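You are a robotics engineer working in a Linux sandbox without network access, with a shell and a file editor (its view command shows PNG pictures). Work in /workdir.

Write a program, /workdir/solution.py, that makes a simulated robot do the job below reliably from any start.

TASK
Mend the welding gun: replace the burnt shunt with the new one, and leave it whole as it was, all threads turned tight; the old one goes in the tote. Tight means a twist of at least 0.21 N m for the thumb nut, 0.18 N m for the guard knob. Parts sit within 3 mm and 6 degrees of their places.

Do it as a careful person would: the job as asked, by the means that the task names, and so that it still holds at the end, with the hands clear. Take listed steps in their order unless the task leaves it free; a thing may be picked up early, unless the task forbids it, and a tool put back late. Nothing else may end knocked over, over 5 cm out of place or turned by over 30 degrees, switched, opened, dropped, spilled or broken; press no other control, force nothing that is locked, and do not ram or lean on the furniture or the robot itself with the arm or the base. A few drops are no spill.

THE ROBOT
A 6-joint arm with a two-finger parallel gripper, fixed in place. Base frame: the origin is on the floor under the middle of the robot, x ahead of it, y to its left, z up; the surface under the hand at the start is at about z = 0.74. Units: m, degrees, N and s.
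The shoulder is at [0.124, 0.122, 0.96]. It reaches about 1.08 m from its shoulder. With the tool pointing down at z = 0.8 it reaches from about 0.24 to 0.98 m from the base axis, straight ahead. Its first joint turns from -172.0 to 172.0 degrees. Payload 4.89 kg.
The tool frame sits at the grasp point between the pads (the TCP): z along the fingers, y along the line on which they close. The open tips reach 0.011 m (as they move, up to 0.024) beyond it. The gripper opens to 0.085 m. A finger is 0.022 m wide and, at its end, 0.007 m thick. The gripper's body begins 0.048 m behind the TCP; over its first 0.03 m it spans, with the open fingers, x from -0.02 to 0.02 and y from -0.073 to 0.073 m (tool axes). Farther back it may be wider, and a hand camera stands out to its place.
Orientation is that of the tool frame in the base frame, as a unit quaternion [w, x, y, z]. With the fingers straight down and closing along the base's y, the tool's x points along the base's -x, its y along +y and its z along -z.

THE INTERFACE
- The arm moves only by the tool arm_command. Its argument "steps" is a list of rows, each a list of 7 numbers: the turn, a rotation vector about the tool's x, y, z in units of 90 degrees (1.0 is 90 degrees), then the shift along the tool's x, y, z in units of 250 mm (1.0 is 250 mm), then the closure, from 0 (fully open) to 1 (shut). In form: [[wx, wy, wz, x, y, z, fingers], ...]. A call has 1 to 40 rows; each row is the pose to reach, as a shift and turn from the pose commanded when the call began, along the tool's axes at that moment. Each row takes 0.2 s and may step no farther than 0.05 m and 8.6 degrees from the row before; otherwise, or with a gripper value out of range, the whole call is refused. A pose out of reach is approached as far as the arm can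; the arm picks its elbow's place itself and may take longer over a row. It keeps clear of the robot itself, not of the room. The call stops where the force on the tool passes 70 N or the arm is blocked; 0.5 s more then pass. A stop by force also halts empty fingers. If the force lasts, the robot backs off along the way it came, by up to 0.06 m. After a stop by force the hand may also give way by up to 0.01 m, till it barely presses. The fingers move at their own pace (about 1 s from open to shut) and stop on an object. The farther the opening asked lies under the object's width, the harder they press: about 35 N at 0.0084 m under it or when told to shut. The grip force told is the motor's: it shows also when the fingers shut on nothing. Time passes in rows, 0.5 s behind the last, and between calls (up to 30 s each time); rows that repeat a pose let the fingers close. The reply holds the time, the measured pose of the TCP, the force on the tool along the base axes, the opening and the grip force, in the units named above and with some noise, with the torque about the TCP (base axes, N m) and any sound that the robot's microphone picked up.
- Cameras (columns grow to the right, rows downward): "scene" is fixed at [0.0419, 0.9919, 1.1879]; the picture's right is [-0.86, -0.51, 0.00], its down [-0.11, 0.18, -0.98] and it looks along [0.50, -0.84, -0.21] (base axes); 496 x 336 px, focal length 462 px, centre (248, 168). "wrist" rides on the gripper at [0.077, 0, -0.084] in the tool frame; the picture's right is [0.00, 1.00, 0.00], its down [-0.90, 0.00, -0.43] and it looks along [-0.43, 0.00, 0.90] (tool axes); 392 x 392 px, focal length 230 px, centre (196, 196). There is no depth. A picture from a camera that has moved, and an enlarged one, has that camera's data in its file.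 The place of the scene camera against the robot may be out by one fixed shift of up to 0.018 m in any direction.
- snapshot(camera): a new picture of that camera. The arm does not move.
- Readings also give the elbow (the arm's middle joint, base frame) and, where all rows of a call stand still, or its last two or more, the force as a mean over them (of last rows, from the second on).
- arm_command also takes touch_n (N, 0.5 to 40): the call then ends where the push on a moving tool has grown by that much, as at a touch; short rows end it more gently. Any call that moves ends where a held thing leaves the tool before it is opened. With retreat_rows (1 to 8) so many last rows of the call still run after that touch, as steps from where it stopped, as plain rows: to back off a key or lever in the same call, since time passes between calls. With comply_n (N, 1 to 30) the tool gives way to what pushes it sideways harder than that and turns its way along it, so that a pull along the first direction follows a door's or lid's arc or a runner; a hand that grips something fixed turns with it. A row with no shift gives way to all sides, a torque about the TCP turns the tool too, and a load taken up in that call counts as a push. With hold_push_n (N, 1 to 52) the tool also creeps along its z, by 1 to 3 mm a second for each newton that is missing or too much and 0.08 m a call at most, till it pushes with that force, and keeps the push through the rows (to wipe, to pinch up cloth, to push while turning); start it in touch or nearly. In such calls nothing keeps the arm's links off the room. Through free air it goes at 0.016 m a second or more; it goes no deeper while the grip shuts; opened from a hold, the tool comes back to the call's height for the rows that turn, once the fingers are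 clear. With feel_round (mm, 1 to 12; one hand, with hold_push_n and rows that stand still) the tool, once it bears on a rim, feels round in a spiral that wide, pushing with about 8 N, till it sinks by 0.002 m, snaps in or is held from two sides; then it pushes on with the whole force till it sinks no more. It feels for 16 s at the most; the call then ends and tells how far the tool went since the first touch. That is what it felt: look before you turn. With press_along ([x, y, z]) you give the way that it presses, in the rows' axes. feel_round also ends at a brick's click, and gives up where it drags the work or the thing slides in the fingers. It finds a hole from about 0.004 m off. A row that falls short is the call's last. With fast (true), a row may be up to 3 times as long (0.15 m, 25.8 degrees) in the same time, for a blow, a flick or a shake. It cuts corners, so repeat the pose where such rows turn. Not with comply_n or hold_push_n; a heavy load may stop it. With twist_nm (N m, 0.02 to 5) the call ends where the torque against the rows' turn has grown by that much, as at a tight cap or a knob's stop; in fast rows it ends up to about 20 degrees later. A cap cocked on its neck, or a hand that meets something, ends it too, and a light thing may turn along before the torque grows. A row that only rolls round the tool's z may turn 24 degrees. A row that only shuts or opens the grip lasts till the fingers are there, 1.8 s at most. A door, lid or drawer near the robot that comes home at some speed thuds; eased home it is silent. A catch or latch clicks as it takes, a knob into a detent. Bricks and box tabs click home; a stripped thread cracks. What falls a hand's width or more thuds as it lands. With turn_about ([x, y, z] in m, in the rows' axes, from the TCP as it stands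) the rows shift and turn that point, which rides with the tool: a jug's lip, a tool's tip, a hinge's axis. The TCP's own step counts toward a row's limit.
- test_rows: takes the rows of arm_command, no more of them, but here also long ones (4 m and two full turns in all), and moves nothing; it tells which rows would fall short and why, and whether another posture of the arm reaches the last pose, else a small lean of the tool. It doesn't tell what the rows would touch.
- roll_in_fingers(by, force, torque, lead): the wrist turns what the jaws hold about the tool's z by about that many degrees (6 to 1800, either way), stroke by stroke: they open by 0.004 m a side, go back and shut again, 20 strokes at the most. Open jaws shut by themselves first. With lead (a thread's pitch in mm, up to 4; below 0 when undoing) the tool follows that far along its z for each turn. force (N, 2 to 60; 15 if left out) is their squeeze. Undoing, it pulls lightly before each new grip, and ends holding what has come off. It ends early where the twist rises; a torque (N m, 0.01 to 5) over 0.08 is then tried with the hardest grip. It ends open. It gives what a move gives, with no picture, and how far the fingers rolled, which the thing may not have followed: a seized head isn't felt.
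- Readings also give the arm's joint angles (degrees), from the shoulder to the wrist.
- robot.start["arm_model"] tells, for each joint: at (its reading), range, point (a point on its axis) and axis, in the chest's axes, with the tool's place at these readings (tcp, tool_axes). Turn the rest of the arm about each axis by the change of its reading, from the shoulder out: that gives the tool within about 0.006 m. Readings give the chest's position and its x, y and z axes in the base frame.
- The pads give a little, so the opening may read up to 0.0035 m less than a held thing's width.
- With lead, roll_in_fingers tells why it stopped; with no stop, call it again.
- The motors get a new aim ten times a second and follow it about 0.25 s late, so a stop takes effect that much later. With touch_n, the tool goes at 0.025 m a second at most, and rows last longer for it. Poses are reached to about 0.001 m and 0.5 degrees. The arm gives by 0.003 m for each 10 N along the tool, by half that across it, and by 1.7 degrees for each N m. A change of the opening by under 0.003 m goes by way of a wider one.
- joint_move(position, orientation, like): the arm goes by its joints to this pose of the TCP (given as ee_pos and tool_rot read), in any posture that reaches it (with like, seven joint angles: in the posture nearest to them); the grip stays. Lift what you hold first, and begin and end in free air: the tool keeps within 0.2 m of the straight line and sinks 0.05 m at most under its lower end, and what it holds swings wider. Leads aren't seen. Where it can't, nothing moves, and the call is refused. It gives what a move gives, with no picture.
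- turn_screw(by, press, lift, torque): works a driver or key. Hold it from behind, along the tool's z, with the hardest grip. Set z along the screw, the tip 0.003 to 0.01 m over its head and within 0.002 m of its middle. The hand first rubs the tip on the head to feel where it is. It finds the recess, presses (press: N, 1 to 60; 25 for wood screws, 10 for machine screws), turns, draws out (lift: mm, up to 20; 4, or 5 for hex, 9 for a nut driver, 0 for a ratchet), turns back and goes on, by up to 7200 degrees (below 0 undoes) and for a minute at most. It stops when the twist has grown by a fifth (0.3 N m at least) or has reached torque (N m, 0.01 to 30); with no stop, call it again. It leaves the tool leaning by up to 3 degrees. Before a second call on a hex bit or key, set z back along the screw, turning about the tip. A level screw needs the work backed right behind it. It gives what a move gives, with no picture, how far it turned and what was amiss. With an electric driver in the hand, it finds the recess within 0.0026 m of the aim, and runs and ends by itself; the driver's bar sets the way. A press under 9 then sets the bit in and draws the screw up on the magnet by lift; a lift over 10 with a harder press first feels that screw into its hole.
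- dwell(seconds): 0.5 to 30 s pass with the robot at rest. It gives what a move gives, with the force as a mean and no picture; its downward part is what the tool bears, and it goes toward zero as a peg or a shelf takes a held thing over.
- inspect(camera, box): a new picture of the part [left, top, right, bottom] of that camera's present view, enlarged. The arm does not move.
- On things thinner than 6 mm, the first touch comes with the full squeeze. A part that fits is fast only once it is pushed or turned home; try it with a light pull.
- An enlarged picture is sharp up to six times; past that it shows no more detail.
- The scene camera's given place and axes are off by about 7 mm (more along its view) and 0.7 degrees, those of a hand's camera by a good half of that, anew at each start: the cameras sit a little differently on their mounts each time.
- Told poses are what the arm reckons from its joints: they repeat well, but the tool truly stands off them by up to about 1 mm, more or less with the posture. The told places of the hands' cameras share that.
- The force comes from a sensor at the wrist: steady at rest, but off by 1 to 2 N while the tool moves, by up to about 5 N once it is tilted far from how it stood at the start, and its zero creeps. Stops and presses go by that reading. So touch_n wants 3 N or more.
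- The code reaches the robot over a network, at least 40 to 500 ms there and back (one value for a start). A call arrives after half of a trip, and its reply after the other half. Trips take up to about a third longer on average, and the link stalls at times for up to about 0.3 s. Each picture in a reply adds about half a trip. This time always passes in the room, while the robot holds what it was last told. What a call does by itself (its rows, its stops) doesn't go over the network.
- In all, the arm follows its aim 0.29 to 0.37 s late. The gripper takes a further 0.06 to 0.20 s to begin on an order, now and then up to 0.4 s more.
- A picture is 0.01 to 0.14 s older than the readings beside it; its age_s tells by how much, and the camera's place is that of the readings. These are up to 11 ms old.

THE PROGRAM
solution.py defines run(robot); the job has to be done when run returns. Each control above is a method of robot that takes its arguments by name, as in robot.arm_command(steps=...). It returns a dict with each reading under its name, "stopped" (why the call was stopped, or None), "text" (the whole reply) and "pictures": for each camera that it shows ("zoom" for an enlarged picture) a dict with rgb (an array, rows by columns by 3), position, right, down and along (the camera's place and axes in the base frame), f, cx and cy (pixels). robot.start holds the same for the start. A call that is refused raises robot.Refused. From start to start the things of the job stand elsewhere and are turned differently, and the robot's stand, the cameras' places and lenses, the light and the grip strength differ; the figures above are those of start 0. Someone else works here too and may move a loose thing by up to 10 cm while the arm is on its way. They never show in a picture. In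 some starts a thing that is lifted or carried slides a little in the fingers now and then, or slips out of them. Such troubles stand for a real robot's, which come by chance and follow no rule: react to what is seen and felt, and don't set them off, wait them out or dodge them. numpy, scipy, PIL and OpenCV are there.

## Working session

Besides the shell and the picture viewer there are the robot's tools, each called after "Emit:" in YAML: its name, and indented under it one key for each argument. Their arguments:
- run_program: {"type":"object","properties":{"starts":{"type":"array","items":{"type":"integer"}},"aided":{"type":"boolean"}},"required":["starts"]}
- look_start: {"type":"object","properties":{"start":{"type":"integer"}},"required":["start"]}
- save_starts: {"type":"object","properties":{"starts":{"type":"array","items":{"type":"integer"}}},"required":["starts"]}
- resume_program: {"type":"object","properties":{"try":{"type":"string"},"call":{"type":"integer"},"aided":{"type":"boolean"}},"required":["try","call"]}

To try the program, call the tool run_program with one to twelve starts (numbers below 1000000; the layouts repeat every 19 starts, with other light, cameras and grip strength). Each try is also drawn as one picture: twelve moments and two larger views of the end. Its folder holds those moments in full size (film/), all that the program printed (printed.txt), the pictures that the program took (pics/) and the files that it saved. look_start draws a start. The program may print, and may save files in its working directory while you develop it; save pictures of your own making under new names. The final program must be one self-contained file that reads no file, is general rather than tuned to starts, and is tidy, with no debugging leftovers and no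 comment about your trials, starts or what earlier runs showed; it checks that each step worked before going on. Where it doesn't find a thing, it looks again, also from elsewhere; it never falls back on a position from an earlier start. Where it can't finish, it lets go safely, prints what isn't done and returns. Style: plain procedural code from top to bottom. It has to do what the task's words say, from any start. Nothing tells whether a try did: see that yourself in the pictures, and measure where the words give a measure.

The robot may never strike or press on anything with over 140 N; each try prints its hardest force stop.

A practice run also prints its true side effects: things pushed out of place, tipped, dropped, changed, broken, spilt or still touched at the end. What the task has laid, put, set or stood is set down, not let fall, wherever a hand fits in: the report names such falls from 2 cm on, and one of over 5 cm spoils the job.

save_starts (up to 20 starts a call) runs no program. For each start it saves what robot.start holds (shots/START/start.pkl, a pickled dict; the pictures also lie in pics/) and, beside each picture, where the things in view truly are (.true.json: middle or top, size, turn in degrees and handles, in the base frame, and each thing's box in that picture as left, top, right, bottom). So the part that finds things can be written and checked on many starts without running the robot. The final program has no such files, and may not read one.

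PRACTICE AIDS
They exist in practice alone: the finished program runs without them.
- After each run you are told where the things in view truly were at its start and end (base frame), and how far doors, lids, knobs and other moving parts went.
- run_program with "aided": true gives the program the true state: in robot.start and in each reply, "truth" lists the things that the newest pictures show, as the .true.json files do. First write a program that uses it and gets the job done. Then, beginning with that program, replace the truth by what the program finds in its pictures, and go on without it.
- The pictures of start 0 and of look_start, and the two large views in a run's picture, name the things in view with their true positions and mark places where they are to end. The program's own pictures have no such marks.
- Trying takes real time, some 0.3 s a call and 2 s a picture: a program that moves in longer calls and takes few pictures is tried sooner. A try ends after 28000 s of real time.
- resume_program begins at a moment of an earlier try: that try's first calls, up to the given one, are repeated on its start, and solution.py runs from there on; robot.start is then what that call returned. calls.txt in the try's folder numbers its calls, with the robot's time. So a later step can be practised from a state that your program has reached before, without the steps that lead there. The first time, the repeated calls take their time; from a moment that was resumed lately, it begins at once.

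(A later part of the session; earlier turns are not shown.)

```bash
cd /workdir/dev; sed -n 420,800p main.py
```

```text
        raise Setback("the hand met something on its way")


def lower(goal):
    """Move gently toward the goal; tell whether something was touched."""
    return move(goal, step=0.002, touch_n=4)


def roll(angle, climb, **options):
    """Roll anticlockwise as seen from above while climbing."""
    count = 1 + int(abs(angle) / 23.5)
    rows = [[0, 0, -angle * share, 0, 0, -climb * share] for share in np.arange(1, count + 1) / count]
    return command(rows + rows[-1:], **options)


def carry_height(goal=None):
    """High enough for the guard's posts; a small part that stays on one side of them need only clear its stud."""
    part = now.held
    if part is None:
        return now.gun[2, 3] + CARRY_HEIGHT + FINGER_REACH
    if goal is not None and part.kind.is_round:
        ends = [(inv(now.gun) @ tool)[0, 3] for tool in (now.tool, goal)]
        if min(ends) > 0.06 or max(ends) < -0.06:
            return part.seat[2, 3] + part.kind.pin + 0.007 + now.hold[2, 3]
    hang = now.tool[2, 3] - apply(now.tool @ now.hold, corners(part.kind))[:, 2].min()
    return now.gun[2, 3] + CARRY_HEIGHT + max(FINGER_REACH, hang)


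def rise():
    if now.tool[2, 3] < carry_height() - 0.005:
        go(raised(now.tool, carry_height() - now.tool[2, 3]))


def crossing(start, end):
    """Waypoints between two poses at one height, clear of the leaflet and of the robot, with the hand about upright."""
    upright = [tool if tilt(tool) < 31 else pointing_down(*tool[:3, 3], heading(tool)) for tool in (start, end)]
    clear = [uncramped(pose(*now.gun[:2, 0] * min(0.0, 0.07 - (inv(now.gun) @ tool)[0, 3])) @ tool) for tool in upright]
    halfway = pose(*(clear[0] - clear[1])[:2, 3] / 2) @ clear[1]
    detour = [uncramped(halfway)] if elbow_room(halfway[:3, 3]) < 0.95 else []
    return [upright[0], clear[0], *detour, clear[1], upright[1], end]


def travel(goal):
    """Go up, across, and gently down to the goal."""
    if apart(now.tool, goal) > 0.01 or abs(wrap(heading(goal) - heading(now.tool))) > 10:
        height = max(carry_height(goal), now.tool[2, 3], goal[2, 3])
        start, end = (raised(tool, height - tool[2, 3]) for tool in (now.tool, goal))
        for waypoint in (start, *crossing(start, end)):
            if norm(within_reach(waypoint) - now.tool) > (0.004 if waypoint is start else 0.02):
                go(waypoint)
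    if goal[2, 3] < min(carry_height(), now.tool[2, 3]) - 0.005:
        go(goal, step=0.005, touch_n=8)
    elif norm(within_reach(goal) - now.tool) > 0.003:
        go(goal)


def stand_over(point, height):
    """Take the hand to this height above the bench, as nearly over the point as the leaflet and the robot allow."""
    x, y, _ = apply(inv(now.gun), point)
    x = min(x, 0.07) if height < 0.31 and abs(y) < 0.42 else x
    travel(leaning(uncramped(pointing_down(*apply(now.gun, (x, y, height)), now.work_yaw))))


# ---------------------------------------------------------------- keeping clear

def finger_tips(width):
    faces = width / 2 + np.array([0.0, 0.01])
    return lattice((-0.011, 0, 0.011), [*faces, *-faces], 0.022)


def hand_body(width):
    """Points on the underside of the knuckles, body, camera and flange, in the tool's frame."""
    return np.vstack([lattice(np.linspace(-0.015, 0.015, 4), np.linspace(-1, 1, 12) * (width / 2 + 0.035), -0.01),
                      lattice(np.linspace(-0.022, 0.022, 5), np.linspace(-0.075, 0.075, 14), -0.04),
                      lattice(np.linspace(-0.04, 0.04, 8), np.linspace(-0.06, 0.06, 11), -0.07),
                      lattice(np.linspace(0.05, 0.11, 6), np.linspace(-0.03, 0.03, 6), -0.06),
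                      lattice((-0.05, 0.05), (-0.05, 0, 0.05), (-0.1, -0.15, -0.2, -0.25))])


def clearance(points, ignoring=(), fixtures=FIXTURES):
    """How far each point keeps from the fixtures and the loose things; below zero where it intrudes."""
    groups = [(now.gun, fixtures), (np.eye(4), [ROBOT_BODY])]
    for part in now.parts.values():
        if part.place is not None and not part.on_gun and part.name not in ignoring:
            x, y, top = part.kind.size
            groups.append((part.place, [(-x / 2, x / 2, -y / 2, y / 2, top)]))
    least = 1.0
    for frame, boxes in groups:
        x, y, z = apply(inv(frame), points).T
        for x0, x1, y0, y1, top in boxes:
            least = np.minimum(least, np.max([x0 - x, x - x1, y0 - y, y - y1, z - top], axis=0))
    return least


def fixtures_beside(part, place):
    """Those that stand higher than the foot of the part at this place; a seat has room enough."""
    foot = apply(inv(now.gun) @ place, part.kind.skin[:, :3])[:, 2].min()
    fixtures = FIXTURES if part.name.endswith("shunt") else FIXTURES + SEATED_SHUNT
    return [box for box in fixtures if box[4] > foot + 0.004 and norm((place - part.seat)[:3, 3]) > 0.01]


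def open_width(kind):
    return kind.width + 0.017


def open_for(part):
    if abs(now.reading["opening"] - open_width(part.kind)) > 0.003:
        rise()
        set_opening(open_width(part.kind))


def ease(part, place, tool, width):
    """How well this tool pose serves for the part at this place: by the hand's room, the arm, and past mishaps."""
    middle, link, across = wrist_axes(tool)
    housings = middle - [0 * link, 0.1 * link, 0.1 * link + 0.134 * across] - [0, 0, 0.06]
    body = np.vstack([apply(tool, hand_body(width)), housings])
    hand = np.vstack([body, apply(tool, finger_tips(width))])
    room = min(clearance(hand, (part.name, now.aside), fixtures_beside(part, place)).min(),
               body[:, 2].min() - apply(place, part.kind.skin[:, :3])[:, 2].min())
    reach = min(spare_reach(tool), 0.03 * (elbow_room(middle) - 1.25), 0.0)
    blocked = sum(apart(tool, old) < 0.02 and abs(wrap(heading(tool) - heading(old))) < 25 for old in now.blocked)
    wrist = abs(wrist_angle(tool))
    return min(room, 3 * room, 0.01) + reach - 0.03 * blocked - (wrist > 165) - 1e-5 * wrist


def hand_pose(part, place, hold, turns=None):
    """Of the tool poses that have the part at this place, the one with room for the hand and nearest the usual yaw."""
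    def merit(tool):
        return ease(part, place, tool, open_width(part.kind)) - 2e-5 * abs(wrap(heading(tool) - now.work_yaw))

    return max((leaning(place @ pose(yaw=turn) @ inv(hold)) for turn in turns or part.kind.turns), key=merit)


def is_at_hand(part, place):
    """Whether the part stands level here, with room for the usual grasp."""
    kind = part.kind
    if place[2, 2] < 0.99999 or not kind.is_round and place[2, 3] > now.gun[2, 3] + 0.006:
        return False
    return ease(part, place, hand_pose(part, place, kind.hold), open_width(kind)) > -0.008


def free_spot(part):
    """A place on the bench near the gun, within reach and with room all round.

    The lane is kept for washers; other small parts go beside it, so that they soon leave the gun's nooks behind.
    """
    outline = lattice(np.linspace(-0.5, 0.5, 9), np.linspace(-0.5, 0.5, 7), 0) * part.kind.size
    width = open_width(part.kind)
    hand = apply(inv(part.kind.hold), np.vstack([finger_tips(width), hand_body(width)]))
    best, best_merit = None, -np.inf
    for x, y, _ in lattice(np.arange(-0.33, 0.3, 0.02), np.arange(-0.52, 0.53, 0.02), 0):
        place = pose(*apply(now.gun, (x, y, 0)), now.work_yaw)
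        off_lane = np.hypot(x - LANE[0], y - LANE[1])
        way = off_lane if part.kind.is_round else np.hypot(x, y)
        merit = 1.5 * min(0.2, apart(place, now.parts["new shunt"].place)) - way
        merit = -4 * off_lane if part.kind is WASHER else merit - (off_lane < 0.1 + part.kind.size[1] / 2)
        merit -= sum(apart(place, tool) < 0.06 for tool in now.blocked) + max(0.0, 1.2 - elbow_room(place[:3, 3]))
        if (merit + 0.32 < best_merit or (x > 0.08 and abs(y) < 0.42)
                or spare_reach(raised(place @ inv(part.kind.hold), 0.05)) < 0.015):
            continue
        room = min(clearance(apply(place, outline), (part.name,)).min() - 0.012,
                   clearance(apply(place, hand), (part.name,)).min())
        if room > 0.008 and merit + 8 * min(room, 0.04) > best_merit and is_at_hand(part, place):
            best, best_merit = place, merit + 8 * min(room, 0.04)
    if best is None:
        raise Setback(f"there is no room on the bench for the {part.name}")
    return best


# ---------------------------------------------------------------- seeing

def make_view(picture):
    told = np.eye(4)
    told[:3, :3] = Rotation.from_matrix(np.column_stack([picture[k] for k in ("right", "down", "along")])).as_matrix()
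    told[:3, 3] = picture["position"]
    image = np.asarray(picture["rgb"], np.float32)
    return Record(told=told, camera=told, image=image, seen=np.ones(image.shape[:2], np.float32),
                  f=picture["f"], centre=np.array([picture["cx"], picture["cy"]]) - 0.5)


def project(view, points, camera=None):
    local = apply(inv(view.camera if camera is None else camera), points)
    return view.centre + view.f * local[..., :2] / np.maximum(local[..., 2:], 1e-3)


def sample(image, pixels):
    x, y = np.moveaxis(np.clip(pixels, -1e4, 1e4).astype(np.float32), -1, 0)
    return cv2.remap(image, x, y, cv2.INTER_LINEAR)


def hide(view, points):
    hull = cv2.convexHull(np.clip(project(view, points), -1e4, 1e4).astype(np.int32))
    cv2.fillConvexPoly(view.seen, hull, 0.0)


def hand_view(picture, tool, opening):
    """A view from the wrist camera, with the hand masked out."""
    view = make_view(picture)
    view.camera = view.told @ now.camera_error
    half, tip = opening / 2, FINGER_REACH - 2.4 * max(0.0, opening - 0.012) ** 2
    finger = lattice((-0.012, 0.012), (half, half + 0.012), (tip, tip - 0.04))
    knuckle = np.vstack([lattice((-0.012, 0.012), (half + 0.002, half + 0.038), tip - 0.041),
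                         lattice(0.012, (0.4 * half, 0.09), -0.06)])
    palm = lattice((-0.02, 0.02), (0, 0.02), (-0.048, -0.08))
    for points in (finger, knuckle, palm):
        for side in (1, -1):
            hide(view, apply(tool, points * [1, side, 1]))
    return view


def look(wanted=None, at=None, radius=0.0):
    """A new wrist view, enlarged round the point `at` if one is given; a held part is masked unless it is wanted."""
    if at is None:
        picture = now.robot.snapshot(camera="wrist")["pictures"]["wrist"]
    else:
        camera = now.tool @ now.mount @ now.camera_error
        size = now.lens.image.shape[0]
        half = min(size / 2, now.lens.f * radius / apply(inv(camera), at)[2])
        middle = np.clip(project(now.lens, at, camera), half, size - half)
        box = [int(value) for value in (*(middle - half), *(middle + half))]
        picture = now.robot.inspect(camera="wrist", box=box)["pictures"]["zoom"]
    now.tool = make_view(picture).told @ inv(now.mount)
    view = hand_view(picture, now.tool, now.reading["opening"])
    if now.held is not None and now.held is not wanted:
        hide(view, apply(now.tool @ now.hold, corners(now.held.kind)))
    return view


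def trace(view, kind, place, reach):
    """Search across the outline, up to reach pixels, for the picture's edges.

    Gives the model points that met one, the pixels and normals there, and how many points are in view.
    """
    xy, outward, wall = kind.edges[:, :2], kind.edges[:, 2:4], kind.edges[:, 4]
    facing = ((apply(inv(place), view.camera[:3, 3])[:2] - xy) * outward).sum(1) > 0
    points = np.column_stack([xy, kind.top - wall * facing])
    pixels = project(view, apply(place, points))
    along = project(view, apply(place, points + 1e-4 * np.column_stack([-outward[:, 1], outward[:, 0], 0 * wall])))
    normals = unit(along - pixels)[:, ::-1] * [1, -1]
    offsets = np.arange(-reach - 1, reach + 1.01, 0.25)
    lines = pixels[:, None] + offsets[:, None] * normals[:, None]
    profile = sample(cv2.GaussianBlur(view.image, (0, 0), 0.7), lines)
    slope, offsets = norm(profile[:, 4:] - profile[:, :-4], axis=2), offsets[2:-2]
    crests = slope * (slope >= maximum_filter1d(slope, 9, axis=1))
    crests[:, [0, -1]] = 0.0
    peak = np.argmax(crests / (crests + 20) * np.exp(-(offsets / reach) ** 2), axis=1)
    strength = crests[np.arange(len(peak)), peak]
    weights = np.clip(slope - 0.6 * strength[:, None], 0, None) * (abs(offsets - offsets[peak, None]) < 1.8)
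    found = pixels + normals * ((weights @ offsets) / (weights.sum(1) + 1e-9))[:, None]
    visible = sample(view.seen, lines[:, len(offsets) // 2 - 4:len(offsets) // 2 + 9]).min(1) > 0.99
    good = visible & (strength > 4)
    return points[good], found[good], normals[good], visible.sum()


def misfit(view, place, traced, camera=None):
    points, found, normals, _ = traced
    return ((project(view, apply(place, points), camera) - found) * normals).sum(1)


def pixels_per_metre(view, place):
    return view.f / max(apply(inv(view.camera), place[:3, 3])[2], 0.03)


def refine(view, kind, place, free):
    """Fit the outline to the picture; also give the shares of it that lie on edges and that are in view.

    A part lying level may shift and yaw; a free one may also rise and tilt.
    """
    spread = np.array([0.01, 0.01, 0.01, 0.1, 0.1, 0.1])
    loose = np.array([True, True, free, free, free, not kind.is_round])
    scale = pixels_per_metre(view, place)
    tolerance = max(0.8, 0.0004 * scale)
    face = raised(np.eye(4), kind.top)

    def moved(values):
        shift = np.zeros(6)
        shift[loose] = values * spread[loose]
        return place @ face @ nudge(shift) @ inv(face)

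    values = np.zeros(loose.sum())
    for reach in np.linspace(max(3.0, 2.0 * kind.cells[1] * scale), 2 * tolerance, 4):
        traced = trace(view, kind, moved(values), reach)
        if len(traced[0]) < 0.25 * len(kind.edges):
            return place, 0.0, 0.0
        values = least_squares(lambda v: np.append(misfit(view, moved(v), traced), v), values,
                               loss="cauchy", f_scale=reach / 4).x
    on_edges = np.sum(abs(misfit(view, moved(values), traced)) < tolerance)
    return moved(values), on_edges / traced[3], traced[3] / len(kind.edges)


def edge_field(image, faint):
    """The edges' directions at full length where they are not faint, and their squared strength.

    The angles are doubled, which makes light-to-dark and dark-to-light alike.
    """
    doubled = (((cv2.Sobel(image, -1, 1, 0) + 1j * cv2.Sobel(image, -1, 0, 1)) / 8) ** 2).sum(-1)
    return doubled / (abs(doubled) + faint ** 2), abs(doubled)


def candidates(view, kind, near, radius, swing):
    """The likeliest level places within radius and swing (degrees) of `near`, by outline and colour."""
    cell = float(np.clip(1.5 / pixels_per_metre(view, near), *kind.cells))
    margin = int(norm(kind.size[:2]) / 2 / cell) + 2
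    span = int(radius / cell)
    axis = np.arange(-span - margin, span + margin + 1) * cell
    level = pose(*near[:3, 3], heading(near))
    pixels = project(view, apply(level, lattice(axis, axis, kind.top))).reshape(len(axis), len(axis), 2)
    blur = max(0.5, 0.5 * cell * pixels_per_metre(view, near))
    flat = sample(cv2.GaussianBlur(view.image, (0, 0), blur), pixels)
    seen = cv2.erode(sample(view.seen, pixels), np.ones((5, 5))) > 0.99
    edges, strength = edge_field(flat, 1 + 0.025 * flat.mean(-1))
    even_colour = kind.colour(flat) / (1 + strength / kind.grain ** 2)
    features = np.dstack([edges.real, edges.imag, even_colour]).astype(np.float32)
    features[~seen] = 0.0

    yaws = [0] if kind.is_round else np.arange(-swing, swing + 1, 2.5)
    best = np.full((2 * span + 1, 2 * span + 1), -1.0)
    best_yaw = np.zeros_like(best)
    for yaw in yaws:
        turn = np.exp(1j * np.radians(yaw))
        normal = (kind.edges[:, 2:4] @ [1, 1j] * turn) ** 2
        template = np.zeros((2 * margin + 1, 2 * margin + 1, 3), np.float32)
        for channel, (points, weight) in enumerate([(kind.edges, 0.7 * normal.real), (kind.edges, 0.7 * normal.imag),
                                                    (kind.face, 0.3)]):
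            spots = points[:, :2] @ [1, 1j] * turn / cell + margin * (1 + 1j)
            np.add.at(template, (np.rint(spots.imag).astype(int), np.rint(spots.real).astype(int), channel),
                      weight / len(points))
        score = cv2.matchTemplate(features, template, cv2.TM_CCORR)
        best_yaw[score > best] = yaw
        best = np.maximum(best, score)

    places = []
    for _ in range(4):
        _, score, _, (column, row) = cv2.minMaxLoc(best)
        if score > (0.4 if kind.is_round else 0.3):
            places.append((score, level @ pose((column - span) * cell, (row - span) * cell, 0,
                                               best_yaw[row, column])))
        cv2.circle(best, (column, row), 5 if kind.is_round else 10, -1.0, -1)
    return places


def find(view, part, near, radius, swing=90, lifts=(0.0,)):
    """The part's place in this view, or None. With several lifts to try, its height and tilt are measured too.

    The less sure its whereabouts are, the better the picture has to fit.
    """
    kind = part.kind
    found = [candidate for lift in lifts for candidate in candidates(view, kind, raised(near, lift), radius, swing)]
    best, best_merit = None, np.interp(radius, (0.012, 0.2), (1.1 if part.on_gun else 1.2, 1.5))
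    if part.lost and now.held is not part:
        best_merit = 1.5
    for score, guess in sorted(found, key=lambda candidate: -candidate[0])[:6]:
        place, support, in_view = refine(view, kind, guess, len(lifts) > 1)
        if in_view >= (0.55 if kind.is_round else 0.4) and min(1.0, score / in_view) + support > best_merit:
            best, best_merit = place, min(1.0, score / in_view) + support
    return best


def look_closely(part, near, radius, lifts=(0.0,)):
    """Find a part that is expected within radius of a place close under the hand."""
    top = apply(near, (0, 0, part.kind.top)) if part.kind.is_round else None
    return find(look(part, top, radius + 0.022), part, near, radius, 20, lifts)


def settled(part, place):
    """The place made level, and put on a surface under the part if it is at about that height."""
    x, y, _ = (inv(now.gun) @ place)[:3, 3]
    tops = [top for x0, x1, y0, y1, top in GUN + SEATED_SHUNT
            if max(x0 - x, x - x1, y0 - y, y - y1) < part.kind.size[0] / 2]
    levels = now.gun[2, 3] + np.array([0.0, *tops])
    level = levels[np.argmin(abs(levels - place[2, 3]))]
    return pose(*place[:2, 3], level if abs(level - place[2, 3]) < 0.004 else place[2, 3], heading(place))


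def level_place(part, guess):
    """Look down on a guessed place; give the part's own if it lies about level there, else None."""
    stand_over(apply(pose(*guess[:3, 3], now.work_yaw), (-0.05, 0, 0)), 0.22)
    place = look_closely(part, guess, 0.025, (-0.012, -0.006, 0.0, 0.006, 0.012))
    if place is None or tilt(place) > 15 or place[2, 3] < now.gun[2, 3] - 0.005:
        return None
    return settled(part, place) if tilt(place) < (10 if part.kind.is_round else 6) else place
```

```bash
cd /workdir/dev; sed -n 800,1200p main.py
```

```text
    return settled(part, place) if tilt(place) < (10 if part.kind.is_round else 6) else place


def seek(part):
    """Look for a big thing that stands level: from above its last place, then from higher up and round about."""
    near = pose(*part.place[:2, 3], now.gun[2, 3], now.work_yaw)
    for dx, dy, height in [(0, 0, 0.21), (0, 0, 0.32), (-0.12, 0.15, 0.3), (-0.12, -0.15, 0.3),
                           (0.1, -0.2, 0.32), (0.1, 0.2, 0.32), (-0.2, 0, 0.3)]:
        stand_over(near[:3, 3] + now.gun[:3, :2] @ (dx, dy), height)
        place = find(look(), part, near, 1.2 * height)
        if place is not None:
            part.place, part.lost = place, False
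            return True
    return False


# ---------------------------------------------------------------- searching for a part that has gone astray

def overview(ends):
    """Four views from high above, in a zigzag along the way between two points."""
    middle = pose(*ends.mean(0)[:2], now.gun[2, 3], now.work_yaw)
    half = 0.1 + abs(apply(inv(middle), ends[0])[1])
    views = []
    for x, y in zip((-0.05, 0.03, -0.05, 0.03), np.linspace(-half, half, 4)):
        travel(uncramped(middle @ pointing_down(x, y, 0.35, 0)))
        views.append(look())
    return views


def picture_way(part, place, destination):
    """Picture the way that a part is about to go, so as to see where it ends up should it fall."""
    open_for(part)
    ends = np.array([place[:3, 3], destination[:3, 3]])
    return Record(ends=ends, place=place, views=overview(ends))


def change(part, old, new):
    """How much each pixel of the new view, unlike the old, seems to show the part: from 0 to 1."""
    kind = part.kind
    rows, columns = np.indices(new.seen.shape)
    rays = np.dstack([(np.dstack([columns, rows]) - new.centre) / new.f, np.ones(rows.shape)])
    pixels = project(old, apply(new.camera, 0.42 * rays))
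    was = sample(old.image, pixels)
    new.seen *= sample(old.seen, pixels) > 0.99
    gain = np.median(was[new.seen > 0] / (new.image[new.seen > 0] + 1))
    was, present = np.minimum([was, gain * new.image], 255 * min(1.0, gain))
    low, high = cv2.erode(was, np.ones((3, 3))), cv2.dilate(was, np.ones((3, 3)))
    surely, or_shadow = (np.maximum(present - high, shade * low - present).max(-1) for shade in (0.75, 1.0))
    changed = np.float32(0.75 * np.clip(surely / 20 - 0.25, 0, 1) + 0.25 * np.clip(or_shadow / 25 - 0.2, 0, 1))
    former = project(new, apply(part.memory.place, corners(kind) * (1.6 if kind.is_round else 1.1)))
    cv2.fillConvexPoly(changed, cv2.convexHull(former.astype(np.int32)), float(not kind.is_round))
    return changed * new.seen * (kind.is_round or kind.tint(new.image))


def oddity(part, view):
    """Likewise from one view alone: away from all known things, what stands out or has the part's tint."""
    for x0, x1, y0, y1, top in FIXTURES:
        hide(view, apply(now.gun, lattice((x0, x1), (y0, y1), (0, top))))
    for other in now.parts.values():
        if other is not part:
            hide(view, apply(other.place, corners(other.kind) + 0.008 * np.sign(corners(other.kind))))
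    if not part.kind.is_round:
        return view.seen * part.kind.tint(view.image)
    usual = np.float32(cv2.medianBlur(np.uint8(view.image), 41))
    return view.seen * np.clip(4 * norm(view.image - usual, axis=-1) / (norm(usual, axis=-1) + 30) - 0.2, 0, 1)


def sightings(part):
    """Views, with maps of where they may show the part: along its way, over its likeliest place, and round about."""
    views = overview(part.memory.ends)
    yield views, [change(part, old, new) for old, new in zip(part.memory.views, views)]
    yield views, [oddity(part, view) for view in views]
    round_about = apply(now.gun, [(-0.22, 0, 0), *lattice((0, -0.22), (0.32, -0.32), 0)])
    for centre in (part.place[:3, 3], *round_about):
        views = overview(centre[None])
        yield views, [oddity(part, view) for view in views]


def likely_points(part, views, maps):
    """The points on the bench or the gun, likeliest first, on which the maps agree; a small part is a lone spot."""
    axis, bench = np.arange(-0.45, 0.45, 0.005), now.gun[2, 3]
    centre = np.mean([view.camera[:2, 3] for view in views], axis=0)
    grid = lattice(axis, axis, np.arange(0.008, 0.15, 0.007)) + [*centre, bench]
    grid = grid[(grid[:, 2] < bench + 0.02) | (clearance(grid, (part.name,), GUN) < 0.04)]
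    grid = grid[norm(grid[:, :2] - now.shoulder[:2], axis=1) < REACH]
    ring = cv2.circle(np.zeros((45, 45), np.uint8), (22, 22), 22, 1)
    score = 0.0
    for view, shown in zip(views, maps):
        if part.kind.is_round:
            shown = cv2.GaussianBlur(cv2.morphologyEx(shown, cv2.MORPH_OPEN, np.ones((3, 3))), (0, 0), 4)
            shown = np.maximum(shown - 0.7 * cv2.dilate(shown, ring), 0.0)
        else:
            shown = cv2.GaussianBlur(shown, (0, 0), 12)
        score += map_coordinates(shown ** 0.7, project(view, grid).T[::-1], order=1)
    points = []
    while score.max() > 0.8 and len(points) < (4 if part.kind.is_round else 2):
        points.append(grid[np.argmax(score)])
        score[norm(grid[:, :2] - points[-1][:2], axis=1) < 1.1 * part.kind.size[0]] = 0.0
    return points


def best_pose(kind, merit, bounds, rolls):
    """The greatest merit and its pose, within bounds on a part's middle, pitch and yaw, and in any range of roll."""
    def cost(values):
        return -merit(values[:3].T, Rotation.from_euler("xyz", values[[5, 3, 4]].T, degrees=True).as_matrix())

    best = min((differential_evolution(cost, [*bounds, span], popsize=30, maxiter=150, tol=0.001, seed=seed,
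                                       polish=False, vectorized=True, updating="deferred")
                for seed, span in enumerate(rolls)), key=lambda result: result.fun)
    turn = Rotation.from_euler("xyz", best.x[[5, 3, 4]], degrees=True).as_rotvec()
    return -best.fun, nudge([*best.x[:3], *turn]) @ pose(z=-kind.size[2] / 2)


def fit_silhouettes(kind, views, maps, point, rolls):
    """The merit and the pose, near one of the rolls, in which a big part covers its silhouettes and least beside."""
    fields = []
    for view, shown in zip(views, maps):
        mask = cv2.morphologyEx(np.uint8(shown > 0.4), cv2.MORPH_OPEN, np.ones((2, 2)), anchor=(0, 0))
        outside = cv2.distanceTransform(1 - mask, cv2.DIST_L2, 3)
        fields.append(view.seen * (1.7 / (outside + 1) - 0.7))

    def areas(view, turns):
        return abs(unit(view.camera[:3, 3] - point) @ turns @ kind.skin[:, 3:].T)

    def merit(middles, turns):
        points = middles[:, None] + (kind.skin[:, :3] - [0, 0, kind.size[2] / 2]) @ turns.transpose(0, 2, 1)
        covered = sum(areas(view, turns) * sample(field, project(view, points)) for view, field in zip(views, fields))
        return covered.sum(1) - np.clip(now.gun[2, 3] - points[..., 2].min(1), 0, None)

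    heights = now.gun[2, 3] + np.array([0.01, 0.16])
    bounds = [*np.add.outer(point[:2], (-0.07, 0.07)), heights, (-60, 60), (-20, 200)]
    best, lying = best_pose(kind, merit, bounds, [(roll_by - 40, roll_by + 40) for roll_by in rolls])
    return best / sum(areas(view, lying[:3, :3]).sum() for view in views), lying


def fit_drums(kind, views, point):
    """The merit and the pose, any way up, in which a round part best follows the edges and colours of close views.

    Edges that all run one way count for little, since any straight thing has them.
    """
    fields = []
    for view in views:
        millimetre = pixels_per_metre(view, pose(*point)) / 1000
        image = cv2.GaussianBlur(view.image, (0, 0), 0.25 * millimetre)
        edges = edge_field(image, (6 + 0.08 * image.mean(-1)) / millimetre)[0]
        field = np.float32(np.dstack([edges.real, edges.imag, kind.tint(image)]) * view.seen[..., None])
        fields.append(np.mean([cv2.GaussianBlur(field, (0, 0), blur * millimetre) for blur in (0.4, 1.2)], axis=0))

    def merit(middles, turns):
        axes = turns[:, :, 2]
        feet = (middles - axes * kind.top / 2)[:, None]
        support = length = colour = 0.0
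        for view, field in zip(views, fields):
            sight = unit(view.camera[:3, 3] - middles)
            side = unit(np.cross(axes, sight))
            frames = np.stack([np.cross(side, axes), side, axes], 1)
            row = np.rint(np.degrees(np.arcsin((sight * axes).sum(1))) / 3 + 30).astype(int)
            start, end = (project(view, feet + (kind.lines[:, :3] + share * kind.lines[:, 3:]) @ frames)
                          for share in (-0.5, 0.5))
            spans = (end - start) @ [1, 1j]
            ways, lengths = np.exp(2j * np.angle(spans)), abs(spans) * kind.in_sight[row]
            on_edges = -lengths * (sample(field, (start + end) / 2) @ [1, -1j, 0] * ways).real
            support += on_edges.sum(1) - 0.8 * abs((on_edges * ways).sum(1))
            length += lengths.sum(1) - 0.8 * abs((lengths * ways).sum(1))
            colour += (sample(field, project(view, feet + kind.probes @ frames))[..., 2] * kind.shares[row]).sum(1)
        return support / length + 0.6 * colour / len(views)

    heights = np.maximum(point[2] + np.array([-0.02, 0.02]), now.gun[2, 3] + kind.top / 2 + np.array([-0.002, 0.012]))
    bounds = [*np.add.outer(point[:2], (-0.022, 0.022)), heights, (0, 0), (-230, 230)]
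    return best_pose(kind, merit, bounds, [(0, 90 if kind.two_faced else 180)] * 6)


def is_another(part, middle):
    """Whether another small part is known to be there."""
    gaps = [middle - middle_of(other.kind, other.place) for other in now.parts.values()
            if other.kind.is_round and other is not part]
    return any(norm(gap[:2]) < 0.02 and abs(gap[2]) < 0.009 for gap in gaps)


def examine(part, point):
    """Look closely at a point from three sides; give the merit and the pose of a round part's best fit there."""
    kind, views = part.kind, []
    for station in [(-0.06, -0.11, 0), (0.04, 0, 0), (-0.06, 0.11, 0)]:
        stand_over(apply(pose(*point, now.work_yaw), station), 0.22)
        views.append(look(part, point, 0.055))
    rough = fit_drums(kind, views, point)
    merit, lying = max(rough, fit_drums(kind, views, middle_of(kind, rough[1])), key=lambda option: option[0])
    if is_another(part, middle_of(kind, lying)):
        return 0.0, lying
    level = level_at(kind, middle_of(kind, lying), now.work_yaw)
    if lying[2, 2] > 0 and tilt(lying) < 10:
        return merit, settled(part, level)
    if lying[2, 2] > 0 and tilt(lying) < 40 and 0.5 < merit < 0.95:     # a middling fit leaves the tilt in doubt
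        return merit, first([level_place(part, level), lying])
    return merit, lying


def size_up(part, views, maps, point):
    """The merit and the pose of a big part's best fit at this point; where it lies level, a close look settles it.

    One that is not level and has nothing to lean on lies on its side or back.
    """
    kind = part.kind
    merit, lying = fit_silhouettes(kind, views, maps, point, range(0, 360, 45))
    place = level_place(part, level_at(kind, middle_of(kind, lying), heading(lying)))
    if place is not None and norm(middle_of(kind, place) - middle_of(kind, lying)) < 0.015:
        return 1.0, place
    if lying[2, 2] > 0.6 and clearance(apply(lying, kind.skin[:, :3]), (part.name,)).min() > 0.015:
        return fit_silhouettes(kind, views, maps, point, range(90, 271, 45))
    return merit, lying


def locate(part):
    """The pose, any way up, of a part that has gone astray; the longer the search, the poorer a fit will do."""
    kind, best, checked = part.kind, 0.0, []
    haunts = [middle_of(kind, part.memory.place)] if kind.is_round else []
    if part.name in SHELF:
        haunts += [apply(raised(now.gun, kind.top / 2), spot) for spot in SHELF.values()]
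    open_for(part)
    for count, (views, maps) in enumerate(sightings(part)):
        enough = kind.likeness - 0.02 * count
        for point in likely_points(part, views, maps) + haunts:
            if best > enough or kind.is_round and any(norm(point - other) < 0.015 for other in checked):
                continue
            checked.append(point)
            merit, lying = examine(part, point) if kind.is_round else size_up(part, views, maps, point)
            if merit > best:
                best, part.place = merit, lying
        if best > enough:
            return part.place
    raise Setback(f"the {part.name} is nowhere to be seen")


# ---------------------------------------------------------------- finding the gun

def gun_from_scene():
    """Where the fixed camera sees the most yellow at the guard's height, within the arm's reach."""
    view = make_view(now.robot.snapshot(camera="scene")["pictures"]["scene"])
    axis = np.arange(-0.9, 0.9, 0.005)
    grid = lattice(axis, axis, BENCH_Z + 0.11).reshape(len(axis), len(axis), 3)
    rgb = sample(view.image, project(view, grid))
    yellow = is_yellow(rgb) * (rgb[..., 1] - rgb[..., 2])
    yellow = cv2.GaussianBlur(yellow * (abs(norm(grid[..., :2], axis=2) - 0.65) < 0.25), (0, 0), 8)
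    return grid[np.unravel_index(np.argmax(yellow), yellow.shape)][:2]


def find_gun():
    """Find the guard with the wrist camera; the teal transformer tells which way round the gun stands."""
    guard = now.parts["guard"]
    x, y = gun_from_scene()
    ahead = np.degrees(np.arctan2(*now.robot.start["ee_pos"][1::-1]))
    stations = [(np.hypot(x, y) - 0.03, np.degrees(np.arctan2(y, x)))]
    stations += [(0.6, ahead + side) for side in (0, 30, -30, 60, -60)]
    for distance, bearing in stations:
        go(pose(yaw=bearing) @ pointing_down(distance, 0, BENCH_Z + 0.36, 180))
        view = look()
        place = find(view, guard, pose(*now.tool[:2, 3], BENCH_Z + guard.offset[2]), 0.3, lifts=(-0.004, 0.004))
        if place is not None:
            place = pose(*place[:2, 3], BENCH_Z + guard.offset[2], heading(place))

            def teal(gun):
                top = lattice(np.linspace(0.03, 0.11, 9), np.linspace(0.07, 0.16, 9), SHELF_Z)
                return np.mean(sample(view.image, project(view, apply(gun, top))[None]) @ [-1, 2, -1])

            set_gun(max((place @ pose(z=-guard.offset[2], yaw=turn) for turn in (0, 180)), key=teal))
            return
    raise Setback("the gun is nowhere to be seen")


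def set_gun(gun):
    now.gun = gun
    now.work_yaw = min((heading(gun), heading(gun) + 180),
                       key=lambda yaw: abs(wrist_angle(pointing_down(*gun[:3, 3], yaw))))
    for part in now.parts.values():
        part.seat = pose(*apply(gun, part.offset), now.work_yaw)
        if part.on_gun:
            part.place = part.seat


def feel_height():
    """Touch the guard's top to learn the true height of the work."""
    set_opening(0.008)
    top = now.parts["guard"].offset[2] + GUARD.top
    touch = pointing_down(*apply(now.gun, (-0.045, 0, top + FINGER_REACH)), now.work_yaw)
    travel(raised(touch, 0.035))
    if not lower(raised(touch, -0.03)):
        raise Setback("the guard was not felt")
    set_gun(raised(now.gun, now.tool[2, 3] - touch[2, 3]))
    rise()
    set_opening(FULL_OPENING)


def calibrate():
    """Fit the wrist camera's error and the gun's place to the guard's outline in views from all round."""
    guard = now.parts["guard"]
    views, mounts = [], []
    for station in [(0, 0, 0.23, -90), (0, 0, 0.23, 90), (0, 0, 0.23, 0), (0, 0, 0.185, 0),
                    (0.1, 0.25, 0.38, 0), (0.1, -0.25, 0.38, 0)]:
        travel(pose(*now.gun[:3, 3], now.work_yaw) @ pointing_down(*station))
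        tool = now.tool
        views.append(look())
        mounts.append(inv(tool) @ views[-1].told)
    now.mount[:3, 3] = np.mean(mounts, axis=0)[:3, 3]
    now.mount[:3, :3] = Rotation.from_matrix(np.array(mounts)[:, :3, :3]).mean().as_matrix()

    def unpack(values):
        return now.camera_error @ nudge(values[:6] / 1000), pose(values[6] / 1000, values[7] / 1000, 0, values[8] / 10)

    def misfits(values):
        error, shift = unpack(values)
        return np.concatenate([misfit(view, guard.seat @ shift, edges, view.told @ error)
                               for view, edges in zip(views, traced)])

    values = np.zeros(9)
    for reach in (16, 10, 6, 3, 2, 2):
        error, shift = unpack(values)
        for view in views:
            view.camera = view.told @ error
        traced = [trace(view, GUARD, guard.seat @ shift, reach) for view in views]
        values = least_squares(misfits, values, loss="cauchy", f_scale=reach / 6).x
    if np.sum(abs(misfits(values)) < 0.8) < 0.5 * len(views) * len(GUARD.edges):
        raise Setback("the guard's outline does not fit the pictures")
    now.camera_error, shift = unpack(values)
    set_gun(guard.seat @ shift @ inv(guard.seat) @ now.gun)
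    return views[-2:]


def survey():
    """Find the gun, the new shunt and the tote."""
    find_gun()
    feel_height()
    views = calibrate()
    for part, side in ((now.parts["tote"], -0.3), (now.parts["new shunt"], 0.3)):
        found = [find(view, part, now.gun, 0.55) for view in views]
        found = [place for place in found if place is not None]
        part.place = found[0] if found else now.gun @ pose(y=side)
        if not found and not seek(part):
            raise Setback(f"the {part.name} is nowhere to be seen")


# ---------------------------------------------------------------- taking and setting down

def shut_on(part):
    """Grip the part; a nut or washer by its flats, since its corners give a poor hold."""
    kind = part.kind
    for remaining in reversed(range(3)):
        set_opening(kind.shut_to)
        width = now.reading["opening"]
        fits = abs(width - kind.width) < 0.005
        if fits and (width < kind.flats or not remaining):
            return
        set_opening(open_width(kind))
        if not fits:
            raise Setback(f"the fingers shut to {1000 * width:.0f} mm, which is not the {part.name}")
        roll(15 if now.reading["joint angles"][6] > -100 else -15, 0.0)


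def take_hold(part, hold):
    now.held, now.hold, now.grip, part.on_gun = part, hold, now.reading["opening"], False


def comes_free(part):
    """Try to lift the held part off its stud; where it is fast, ease back and let go."""
    start = now.tool
    if not move(raised(start, part.kind.pin + 0.004), step=0.002, touch_n=6 if part.kind.pitch else 15):
        return True
    move(start)
    leave_on_gun(part)
    return False


def leave_on_gun(part):
    release()
    part.on_gun, part.place = True, raised(part.seat, part.gap)


def release():
    part, now.held = now.held, None
    part.place = pose(*(now.tool @ now.hold)[:3, 3], heading(now.tool @ now.hold))
    set_opening(open_width(part.kind))


def hover_height(kind):
    """How far above the grasp the fingertips are clear of the part."""
    return kind.size[2] + FINGER_REACH - kind.hold[2, 3] + 0.008


STANCES = np.array([pointing_down(0, 0, 0, 0) @ turned(about_x=slope) @ turned(about_y=lean)
                    for slope, lean in product(range(-24, 25, 8), range(-60, 61, 4))])
SIDEWAYS = (*range(60, 121, 15), *range(240, 301, 15))      # yaws in which the wrist leans clear of gun and robot


def most_upright(kind, hold, width):
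    """The hand's best stance for setting down a part that is held askew.

    Gives how awkward it is (in degrees), and the hold on a level place just under part and fingers.
    """
    ups = STANCES[:, 2, :3]
    tips, body, foot = ((points @ ups.T).min(0) for points in
                        (finger_tips(width), hand_body(width), apply(hold, kind.skin[:, :3])))
    upright = abs(ups @ hold[:3, 2]) if kind.two_faced else ups @ hold[:3, 2]
```

```bash
cd /workdir/dev; sed -n 1200,1600p main.py
```

```text
    upright = abs(ups @ hold[:3, 2]) if kind.two_faced else ups @ hold[:3, 2]
    left, lean = np.degrees(np.arccos(np.clip([upright, -ups[:, 2]], -1, 1)))
    on_end = (abs(ups @ hold[:3, 0]) > 0.7) & (not kind.is_round)
    left[left > np.where(on_end, 65, 125)] = 180        # it would fall back on its head
    awkward = (np.maximum(left, 10) + 0.25 * lean + 1000 * np.maximum(foot - tips, 0)
               + 360 * (body < np.minimum(tips, foot) + 0.006))
    best = np.argmin(awkward)
    under = pose(*middle_of(kind, STANCES[best] @ hold)[:2], min(tips[best], foot[best]))
    return awkward[best], inv(STANCES[best]) @ under


def askew_grasps(part, lying):
    """The ways to grip the part as it lies: merit, tool pose, the pose to come from, and the opening."""
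    kind = part.kind
    floor = apply(lying, kind.skin[:, :3])[:, 2].min()
    for (middle, line, width), side in product(kind.handles, (1, -1)):
        x, y, slope = side * lying[:3, :3] @ line
        straight = (pointing_down(*apply(lying, middle), np.degrees(np.arctan2(y, x)) + 90)
                    @ turned(about_x=-np.degrees(np.arcsin(np.clip(slope, -0.5, 0.5)))))
        for lean, shift in product((-28, -14, 0, 15, 30, 45, 60), (-0.007, 0.0, 0.007)):
            tool = straight @ turned(about_y=lean) @ pose(shift, 0, -0.012)
            tool = raised(tool, max(0.0, floor + 0.003 - apply(tool, finger_tips(width))[:, 2].min()))
            hold = inv(tool) @ lying
            x, y, z = apply(hold, kind.skin[:, :3]).T
            palm = (z + 0.03 + 0.5 * np.clip(abs(x) - 0.02, 0, 0.06)).min()
            fingers = np.max([abs(x) - 0.016, width / 2 + 0.005 - abs(y), z - 0.022], axis=0).min()
            beside, _, beyond = apply(hold, middle)
            drawbacks = (1.3e-4 * most_upright(kind, hold, width)[0] + 4e-7 * lean ** 2 - 3 * min(palm, fingers, 0.0)
                         + 0.3 * abs(beside) + max(0.0, beyond - 0.015) + 0.023 * kind.weight * abs(middle[0])
                         + 0.2 * max(0.0, abs(slope) - 0.6))
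            above = pose(*-0.06 * straight[:3, 2]) @ tool
            yield ease(part, lying, tool, width + 0.018) - drawbacks, tool, above, width + 0.018


def lift_out(part, height):
    """Lift the held part; where it catches under something, draw it aside toward more room. Tell whether it came."""
    for _ in range(4):
        start = now.tool
        if not move(raised(start, height - start[2, 3]), step=0.004, touch_n=12):
            return True
        move(raised(start, 0.001), step=0.004, touch_n=12)
        lying = start @ now.hold
        points = np.vstack([apply(lying, part.kind.skin[:, :3]), apply(start, finger_tips(now.grip))])
        x, y = max(circle(0, 0, 0.012, 12)[:, :2], key=lambda shift: np.minimum(
            clearance(points + [*shift, 0], (part.name,), fixtures_beside(part, lying)), 0.01).sum())
        move(pose(x, y) @ now.tool, step=0.002, touch_n=8)
    return False


def fetch(part, lying):
    """Try to grip a part that lies askew and to set it on the open bench, as upright as the hand can."""
    kind, spot = part.kind, free_spot(part)
    memory = picture_way(part, lying, spot)
    _, grasp, above, opening = max(askew_grasps(part, lying), key=lambda option: option[0])
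    now.blocked.append(grasp)           # should this fail, the hand will come another way
    set_opening(opening)
    travel(above)
    if lower(grasp):
        move(pose(*0.002 * unit((above - grasp)[:3, 3])) @ now.tool)
    if norm((now.tool - grasp)[:3, 3]) < 0.014:
        set_opening(0.0)
    if 0.003 < now.reading["opening"] < opening - 0.005:
        take_hold(part, inv(now.tool) @ lying)
        span = norm(apply(now.hold, kind.skin[:, :3]), axis=1).max()        # it may swing down this far
        if lift_out(part, now.gun[2, 3] + CARRY_HEIGHT + span):
            now.blocked.pop()
            part.memory, now.hold = memory, most_upright(kind, now.hold, now.grip)[1]
            set_down(part, spot, span / 2, SIDEWAYS)
            return
        now.held = None
    set_opening(opening)
    move(above @ inv(grasp) @ now.tool, step=0.005, touch_n=15)


def is_on_stud(part, place):
    return apart(place, part.seat) < 0.004 and tilt(place) < 10 and -0.011 < (place - part.seat)[2, 3] < part.kind.pin


def recover(part):
    """Find a part that has gone astray, and see to it that it stands level where the hand can take it."""
    for _ in range(3):
        lying = locate(part)
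        part.on_gun = lying[2, 2] > 0 and is_on_stud(part, lying)
        if part.on_gun or is_at_hand(part, lying):
            part.place, part.lost = pose(*lying[:3, 3], heading(lying)), False
            return
        fetch(part, lying)
    raise Setback(f"the {part.name} does not stand level yet")


def approach(part, just_seen=False):
    """Bring the open fingers just above the part and measure where it is; give the pose of the grasp."""
    kind = part.kind
    open_for(part)
    for _ in range(TRIES):
        hover = raised(hand_pose(part, part.place, kind.hold), hover_height(kind))
        travel(hover)
        place = look_closely(part, part.place, 0.012 if kind.is_round or part.on_gun else 0.1)
        if place is None and not just_seen:
            part.lost = True
            just_seen = not (part.on_gun or kind.is_round) and seek(part)
            if just_seen:
                continue
            now.blocked.append(hover)
            raise Setback(f"the {part.name} is not where it was")
        part.place = part.place if place is None else place
        grasp = hand_pose(part, part.place, kind.hold)
        if apart(grasp, hover) < 0.015 and abs(wrap(heading(grasp) - heading(hover))) < 20:
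            go(raised(grasp, hover_height(kind)))
            return grasp
    raise Setback(f"the {part.name} does not stay in one place")


def reach_down(part, grasp):
    if lower(grasp) and now.tool[2, 3] > grasp[2, 3] + 0.002:
        now.blocked.append(now.tool)
        raise Setback(f"the fingers met something beside the {part.name}")


def new_grip(axis, wrist):
    """Turn the open hand by whole facets to about this wrist angle, with the TCP at the place `axis`."""
    roll(FACET * round((now.reading["joint angles"][6] - wrist) / FACET), axis[2, 3] - now.tool[2, 3])
    if apart(now.tool, axis) > 0.0008 or tilt(now.tool) > 0.8:
        move(pointing_down(*axis[:3, 3], heading(now.tool)))


def stroke(part, direction):
    """One swing of the wrist on a thread, upward (1) or downward (-1); tell whether the twist stopped it."""
    kind = part.kind
    new_grip(raised(part.seat @ inv(kind.hold), part.gap), direction * SWING)
    shut_on(part)
    turn = now.reading["joint angles"][6] + direction * SWING
    part.gap = min(part.gap + kind.pitch * turn / 360, kind.thread)
    part.place = raised(part.seat, part.gap)
    return roll(turn, kind.pitch * turn / 360, twist_nm=0.3 if direction < 0 else 2.0)


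def unscrew(part):
    """Undo it stroke by stroke; near the thread's end, try after each whether it comes away."""
    kind = part.kind
    for _ in range(15):
        stroke(part, 1)
        if part.gap < kind.thread - kind.pitch / 2:
            set_opening(open_width(kind))
            continue
        take_hold(part, kind.hold)
        if comes_free(part):
            return
    raise Setback(f"the {part.name} does not come off its thread")


def record_stud(part):
    """A nut or the knob shows exactly where its stud is, and so where the parts under it belong."""
    for other in now.parts.values():
        if other.kind.is_round and other.offset[:2] == part.offset[:2]:
            other.seat = pose(*part.place[:2, 3], other.seat[2, 3], now.work_yaw)
    front, rear = (now.parts[name].seat[:3, 3] for name in ("front nut", "rear nut"))
    yaw = np.degrees(np.arctan2(*(rear - front)[1::-1]))
    shunt = now.parts["new shunt"]
    shunt.seat = pose(*(front + rear)[:2] / 2, shunt.seat[2, 3], yaw)


def take(part, destination):
    """Get the part into the hand and clear of its stud."""
    if now.held is part:
        return
    was_lost = part.lost
    if was_lost:
        recover(part)
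    part.memory = picture_way(part, part.place, destination)
    grasp = approach(part, was_lost)
    part.memory.place, on_gun = part.place, part.on_gun
    part.lost = not on_gun              # a grasp that fails may upset a loose part
    reach_down(part, grasp)
    if on_gun and part.kind.pitch:
        record_stud(part)
        unscrew(part)
    else:
        shut_on(part)
        part.lost = False
        take_hold(part, part.kind.hold)
        if on_gun and not comes_free(part):
            raise Setback(f"the {part.name} sticks on its stud")


def foot_height(place):
    """How far the held part's underside is above this place."""
    return (now.tool @ now.hold)[2, 3] - place[2, 3]


def set_down(part, place, doubt=0.0, turns=None):
    """Lower the held part till it bears, and let go only if that is at about the place's height."""
    goal = hand_pose(part, place, now.hold, turns)
    sag = 0.01 + 0.12 * part.kind.size[0] + doubt       # how much lower it may hang if it has slid
    travel(raised(goal, sag + 0.005))
    if not lower(raised(goal, -0.008 - doubt)) or foot_height(place) > sag:
        now.blocked.append(now.tool)
        raise Setback(f"the {part.name} found no level place to stand")
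    release()
    part.place[2, 3] = place[2, 3]


def park(part):
    """Lay the part aside; those of the rear stud have their shortest way to the transformer's top."""
    spot = pose(*apply(now.gun, SHELF[part.name]), now.work_yaw) if part.name in SHELF else None
    if spot is None or any(apart(spot, tool) < 0.03 for tool in now.blocked):
        spot = free_spot(part)
    take(part, spot)
    set_down(part, spot)
    rise()


def discard(part):
    """Lay the part in the tote, which is looked at again from just above its rim."""
    tote = now.parts["tote"]
    take(part, tote.place)
    now.aside = tote.name
    for _ in range(TRIES):
        travel(raised(hand_pose(part, tote.place, now.hold), TOTE.top + 0.025))
        place = look_closely(tote, tote.place, 0.12)
        if place is None:
            seek(tote)
            continue
        moved, tote.place = apart(place, tote.place), place
        if moved < 0.008:
            set_down(part, raised(place, TOTE_FLOOR))
            rise()
            break
    now.aside = None
    if now.held is part:
        raise Setback("the tote does not stay in one place")
    place = look_closely(part, part.place, 0.03)
    if place is None or apart(place, tote.place) > 0.04:
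        raise Setback(f"the {part.name} is not seen in the tote")


# ---------------------------------------------------------------- putting together

def measure_hold(part):
    """See how the part sits in the fingers; where it has not slid, only its sideways place is in doubt."""
    usual = now.tool @ part.kind.hold
    place = look_closely(part, now.tool @ now.hold, 0.012, (0.002, -0.001, -0.004, -0.007, -0.01))
    if place is None or tilt(place @ inv(usual)) > 8:
        raise Setback(f"the {part.name} does not sit well in the fingers")
    if part.kind.is_round and tilt(place @ inv(usual)) < 3.5 and abs(place[2, 3] - usual[2, 3]) < 0.002:
        level = look_closely(part, usual, 0.012)
        place = place if level is None else level
    now.hold = inv(now.tool) @ place


def slip_on(part):
    """Lower the held part over its stud, as far as its seat or the start of its thread."""
    kind = part.kind
    rest = raised(part.seat, kind.thread if kind.pitch else 0.0)
    margin = 0.002 if kind.pitch else 0.003
    for _ in range(3):
        travel(raised(hand_pose(part, part.seat, now.hold), kind.pin + 0.008 + 0.04 * kind.size[0]))
        measure_hold(part)
        goal = hand_pose(part, rest, now.hold)
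        go(raised(goal, part.seat[2, 3] + kind.pin + 0.005 - rest[2, 3]))
        lower(raised(goal, -0.005))
        if foot_height(rest) > margin:
            command([[0] * 6] * 5, hold_push_n=8, feel_round=4)
            if foot_height(rest) > margin:
                move(raised(now.tool, 0.002))
                lower(raised(now.tool, -foot_height(rest) - 0.005))
        if abs(foot_height(rest)) <= margin:
            return
        go(raised(now.tool, kind.pin + 0.014 - foot_height(part.seat)), step=0.004)
    raise Setback(f"the {part.name} does not go onto its stud")


def start_thread(part):
    """Turn the held part back and then on under a light push, and try it with a light pull."""
    for wrist in (-SWING, SWING):
        axis = pose(*(now.tool @ now.hold)[:3, 3])
        goal = axis @ pose(yaw=now.reading["joint angles"][6] - wrist) @ inv(axis) @ now.tool
        move(goal, pivot=now.hold[:3, 3], hold_push_n=5)
    part.gap = part.kind.thread - part.kind.pitch * 2 * SWING / 360
    if comes_free(part):
        raise Setback(f"the {part.name} did not take on its thread")


def tighten(part):
    """Run it down by quick strokes; the last turns are made by feel, till the twist is reached twice over."""
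    kind = part.kind
    seated = part.seat @ inv(kind.hold)
    while part.gap > 1.5 * kind.pitch:
        stopped = stroke(part, -1)
        set_opening(open_width(kind))
        if stopped:
            break
    reached = 0
    for _ in range(12):
        new_grip(raised(seated, min(part.gap, kind.pitch) / 2), 0)
        reading = note(now.robot.roll_in_fingers(by=720, force=20, torque=kind.torque, lead=1000 * kind.pitch))
        set_opening(open_width(kind))
        reached = reached + 1 if "rose to the torque" in reading["text"] else 0
        if reached == 2:
            part.gap = 0.0
            return
    raise Setback(f"the {part.name} does not get tight")


def is_seated(part, place):
    """No part can sink below its seat. The shunt is seen less exactly than the rest, but has no play on its studs."""
    if place is None:
        return False
    slack = 2 if part.kind is NEW_SHUNT else 1
    height = (place - part.seat)[2, 3]
    return apart(place, part.seat) < 0.003 * slack and -0.007 < height < 0.003 * slack and tilt(place) < 5 * slack


def check_seat(part):
    """Look whether the part sits where it belongs; if it does not seem to, look once more from higher up."""
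    kind = part.kind
    go(raised(now.tool, hover_height(kind)))
    travel(raised(hand_pose(part, part.seat, kind.hold), hover_height(kind)))
    part.place = part.seat
    if not (is_seated(part, look_closely(part, part.seat, 0.006, (0.0, 0.003)))
            or is_seated(part, level_place(part, part.seat))):
        part.lost = True
        raise Setback(f"the {part.name} is not seen on its seat")


def fit(part):
    kind = part.kind
    if now.held is part:
        park(part)
    if part.lost or not part.on_gun:
        take(part, part.seat)
        slip_on(part)
        if kind.pitch:
            start_thread(part)
        else:
            leave_on_gun(part)
    elif kind.pitch:
        reach_down(part, approach(part))
    if kind.pitch:
        tighten(part)
    check_seat(part)


# ---------------------------------------------------------------- the job

def persist(action, *arguments):
    """Carry out one step, beginning anew from above after a setback."""
    deadline = now.reading["time_s"] + PATIENCE
    for attempt in range(TRIES):
        try:
            if attempt and now.gun is not None:
                rise()
            return action(*arguments)
        except Setback as why:
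            if attempt == TRIES - 1 or now.reading["time_s"] > deadline:
                raise
            print(f"Trying again: {why}.")


def withdraw():
    """Set down whatever is held and take the hand up and away from the gun."""
    if now.held is not None:
        persist(park, now.held)
    rise()
    travel(pointing_down(*apply(now.gun, (-0.05, 0, 0.3)), now.work_yaw))


def run(robot):
    start = robot.start
    now.robot, now.closure, now.held, now.gun, now.aside, now.blocked = robot, 0.0, None, None, None, []
    note(start)
    now.shoulder = np.add(start["chest position"], start["arm_model"]["point"][0])
    now.lens = make_view(start["pictures"]["wrist"])
    now.mount, now.camera_error = inv(now.tool) @ now.lens.told, np.eye(4)
    now.parts = {name: Record(name=name, kind=kind, offset=offset, place=None, gap=0.0, lost=False,
                              on_gun=name not in ("new shunt", "tote"))
                 for name, kind, offset in PARTS}

    fasteners = ["knob", "guard", "front nut", "rear nut", "front washer", "rear washer"]
    steps = [("find the gun, the tote and the new shunt", survey)]
    steps += [(f"take off the {name}", park, now.parts[name]) for name in fasteners]
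    steps += [("lay the burnt shunt in the tote", discard, now.parts["burnt shunt"])]
    steps += [(f"fit the {name}", fit, now.parts[name]) for name in ["new shunt", *reversed(fasteners)]]
    try:
        while steps:
            persist(*steps[0][1:])
            print(f"Done: {steps.pop(0)[0]}.")
    except (Setback, robot.Refused) as why:
        print(f"Stopped: {why}. Not done: {'; '.join(step[0] for step in steps)}.")
    try:
        if now.gun is not None:
            withdraw()
    except (Setback, robot.Refused) as why:
        print(f"The hand could not be taken clear: {why}.")
```

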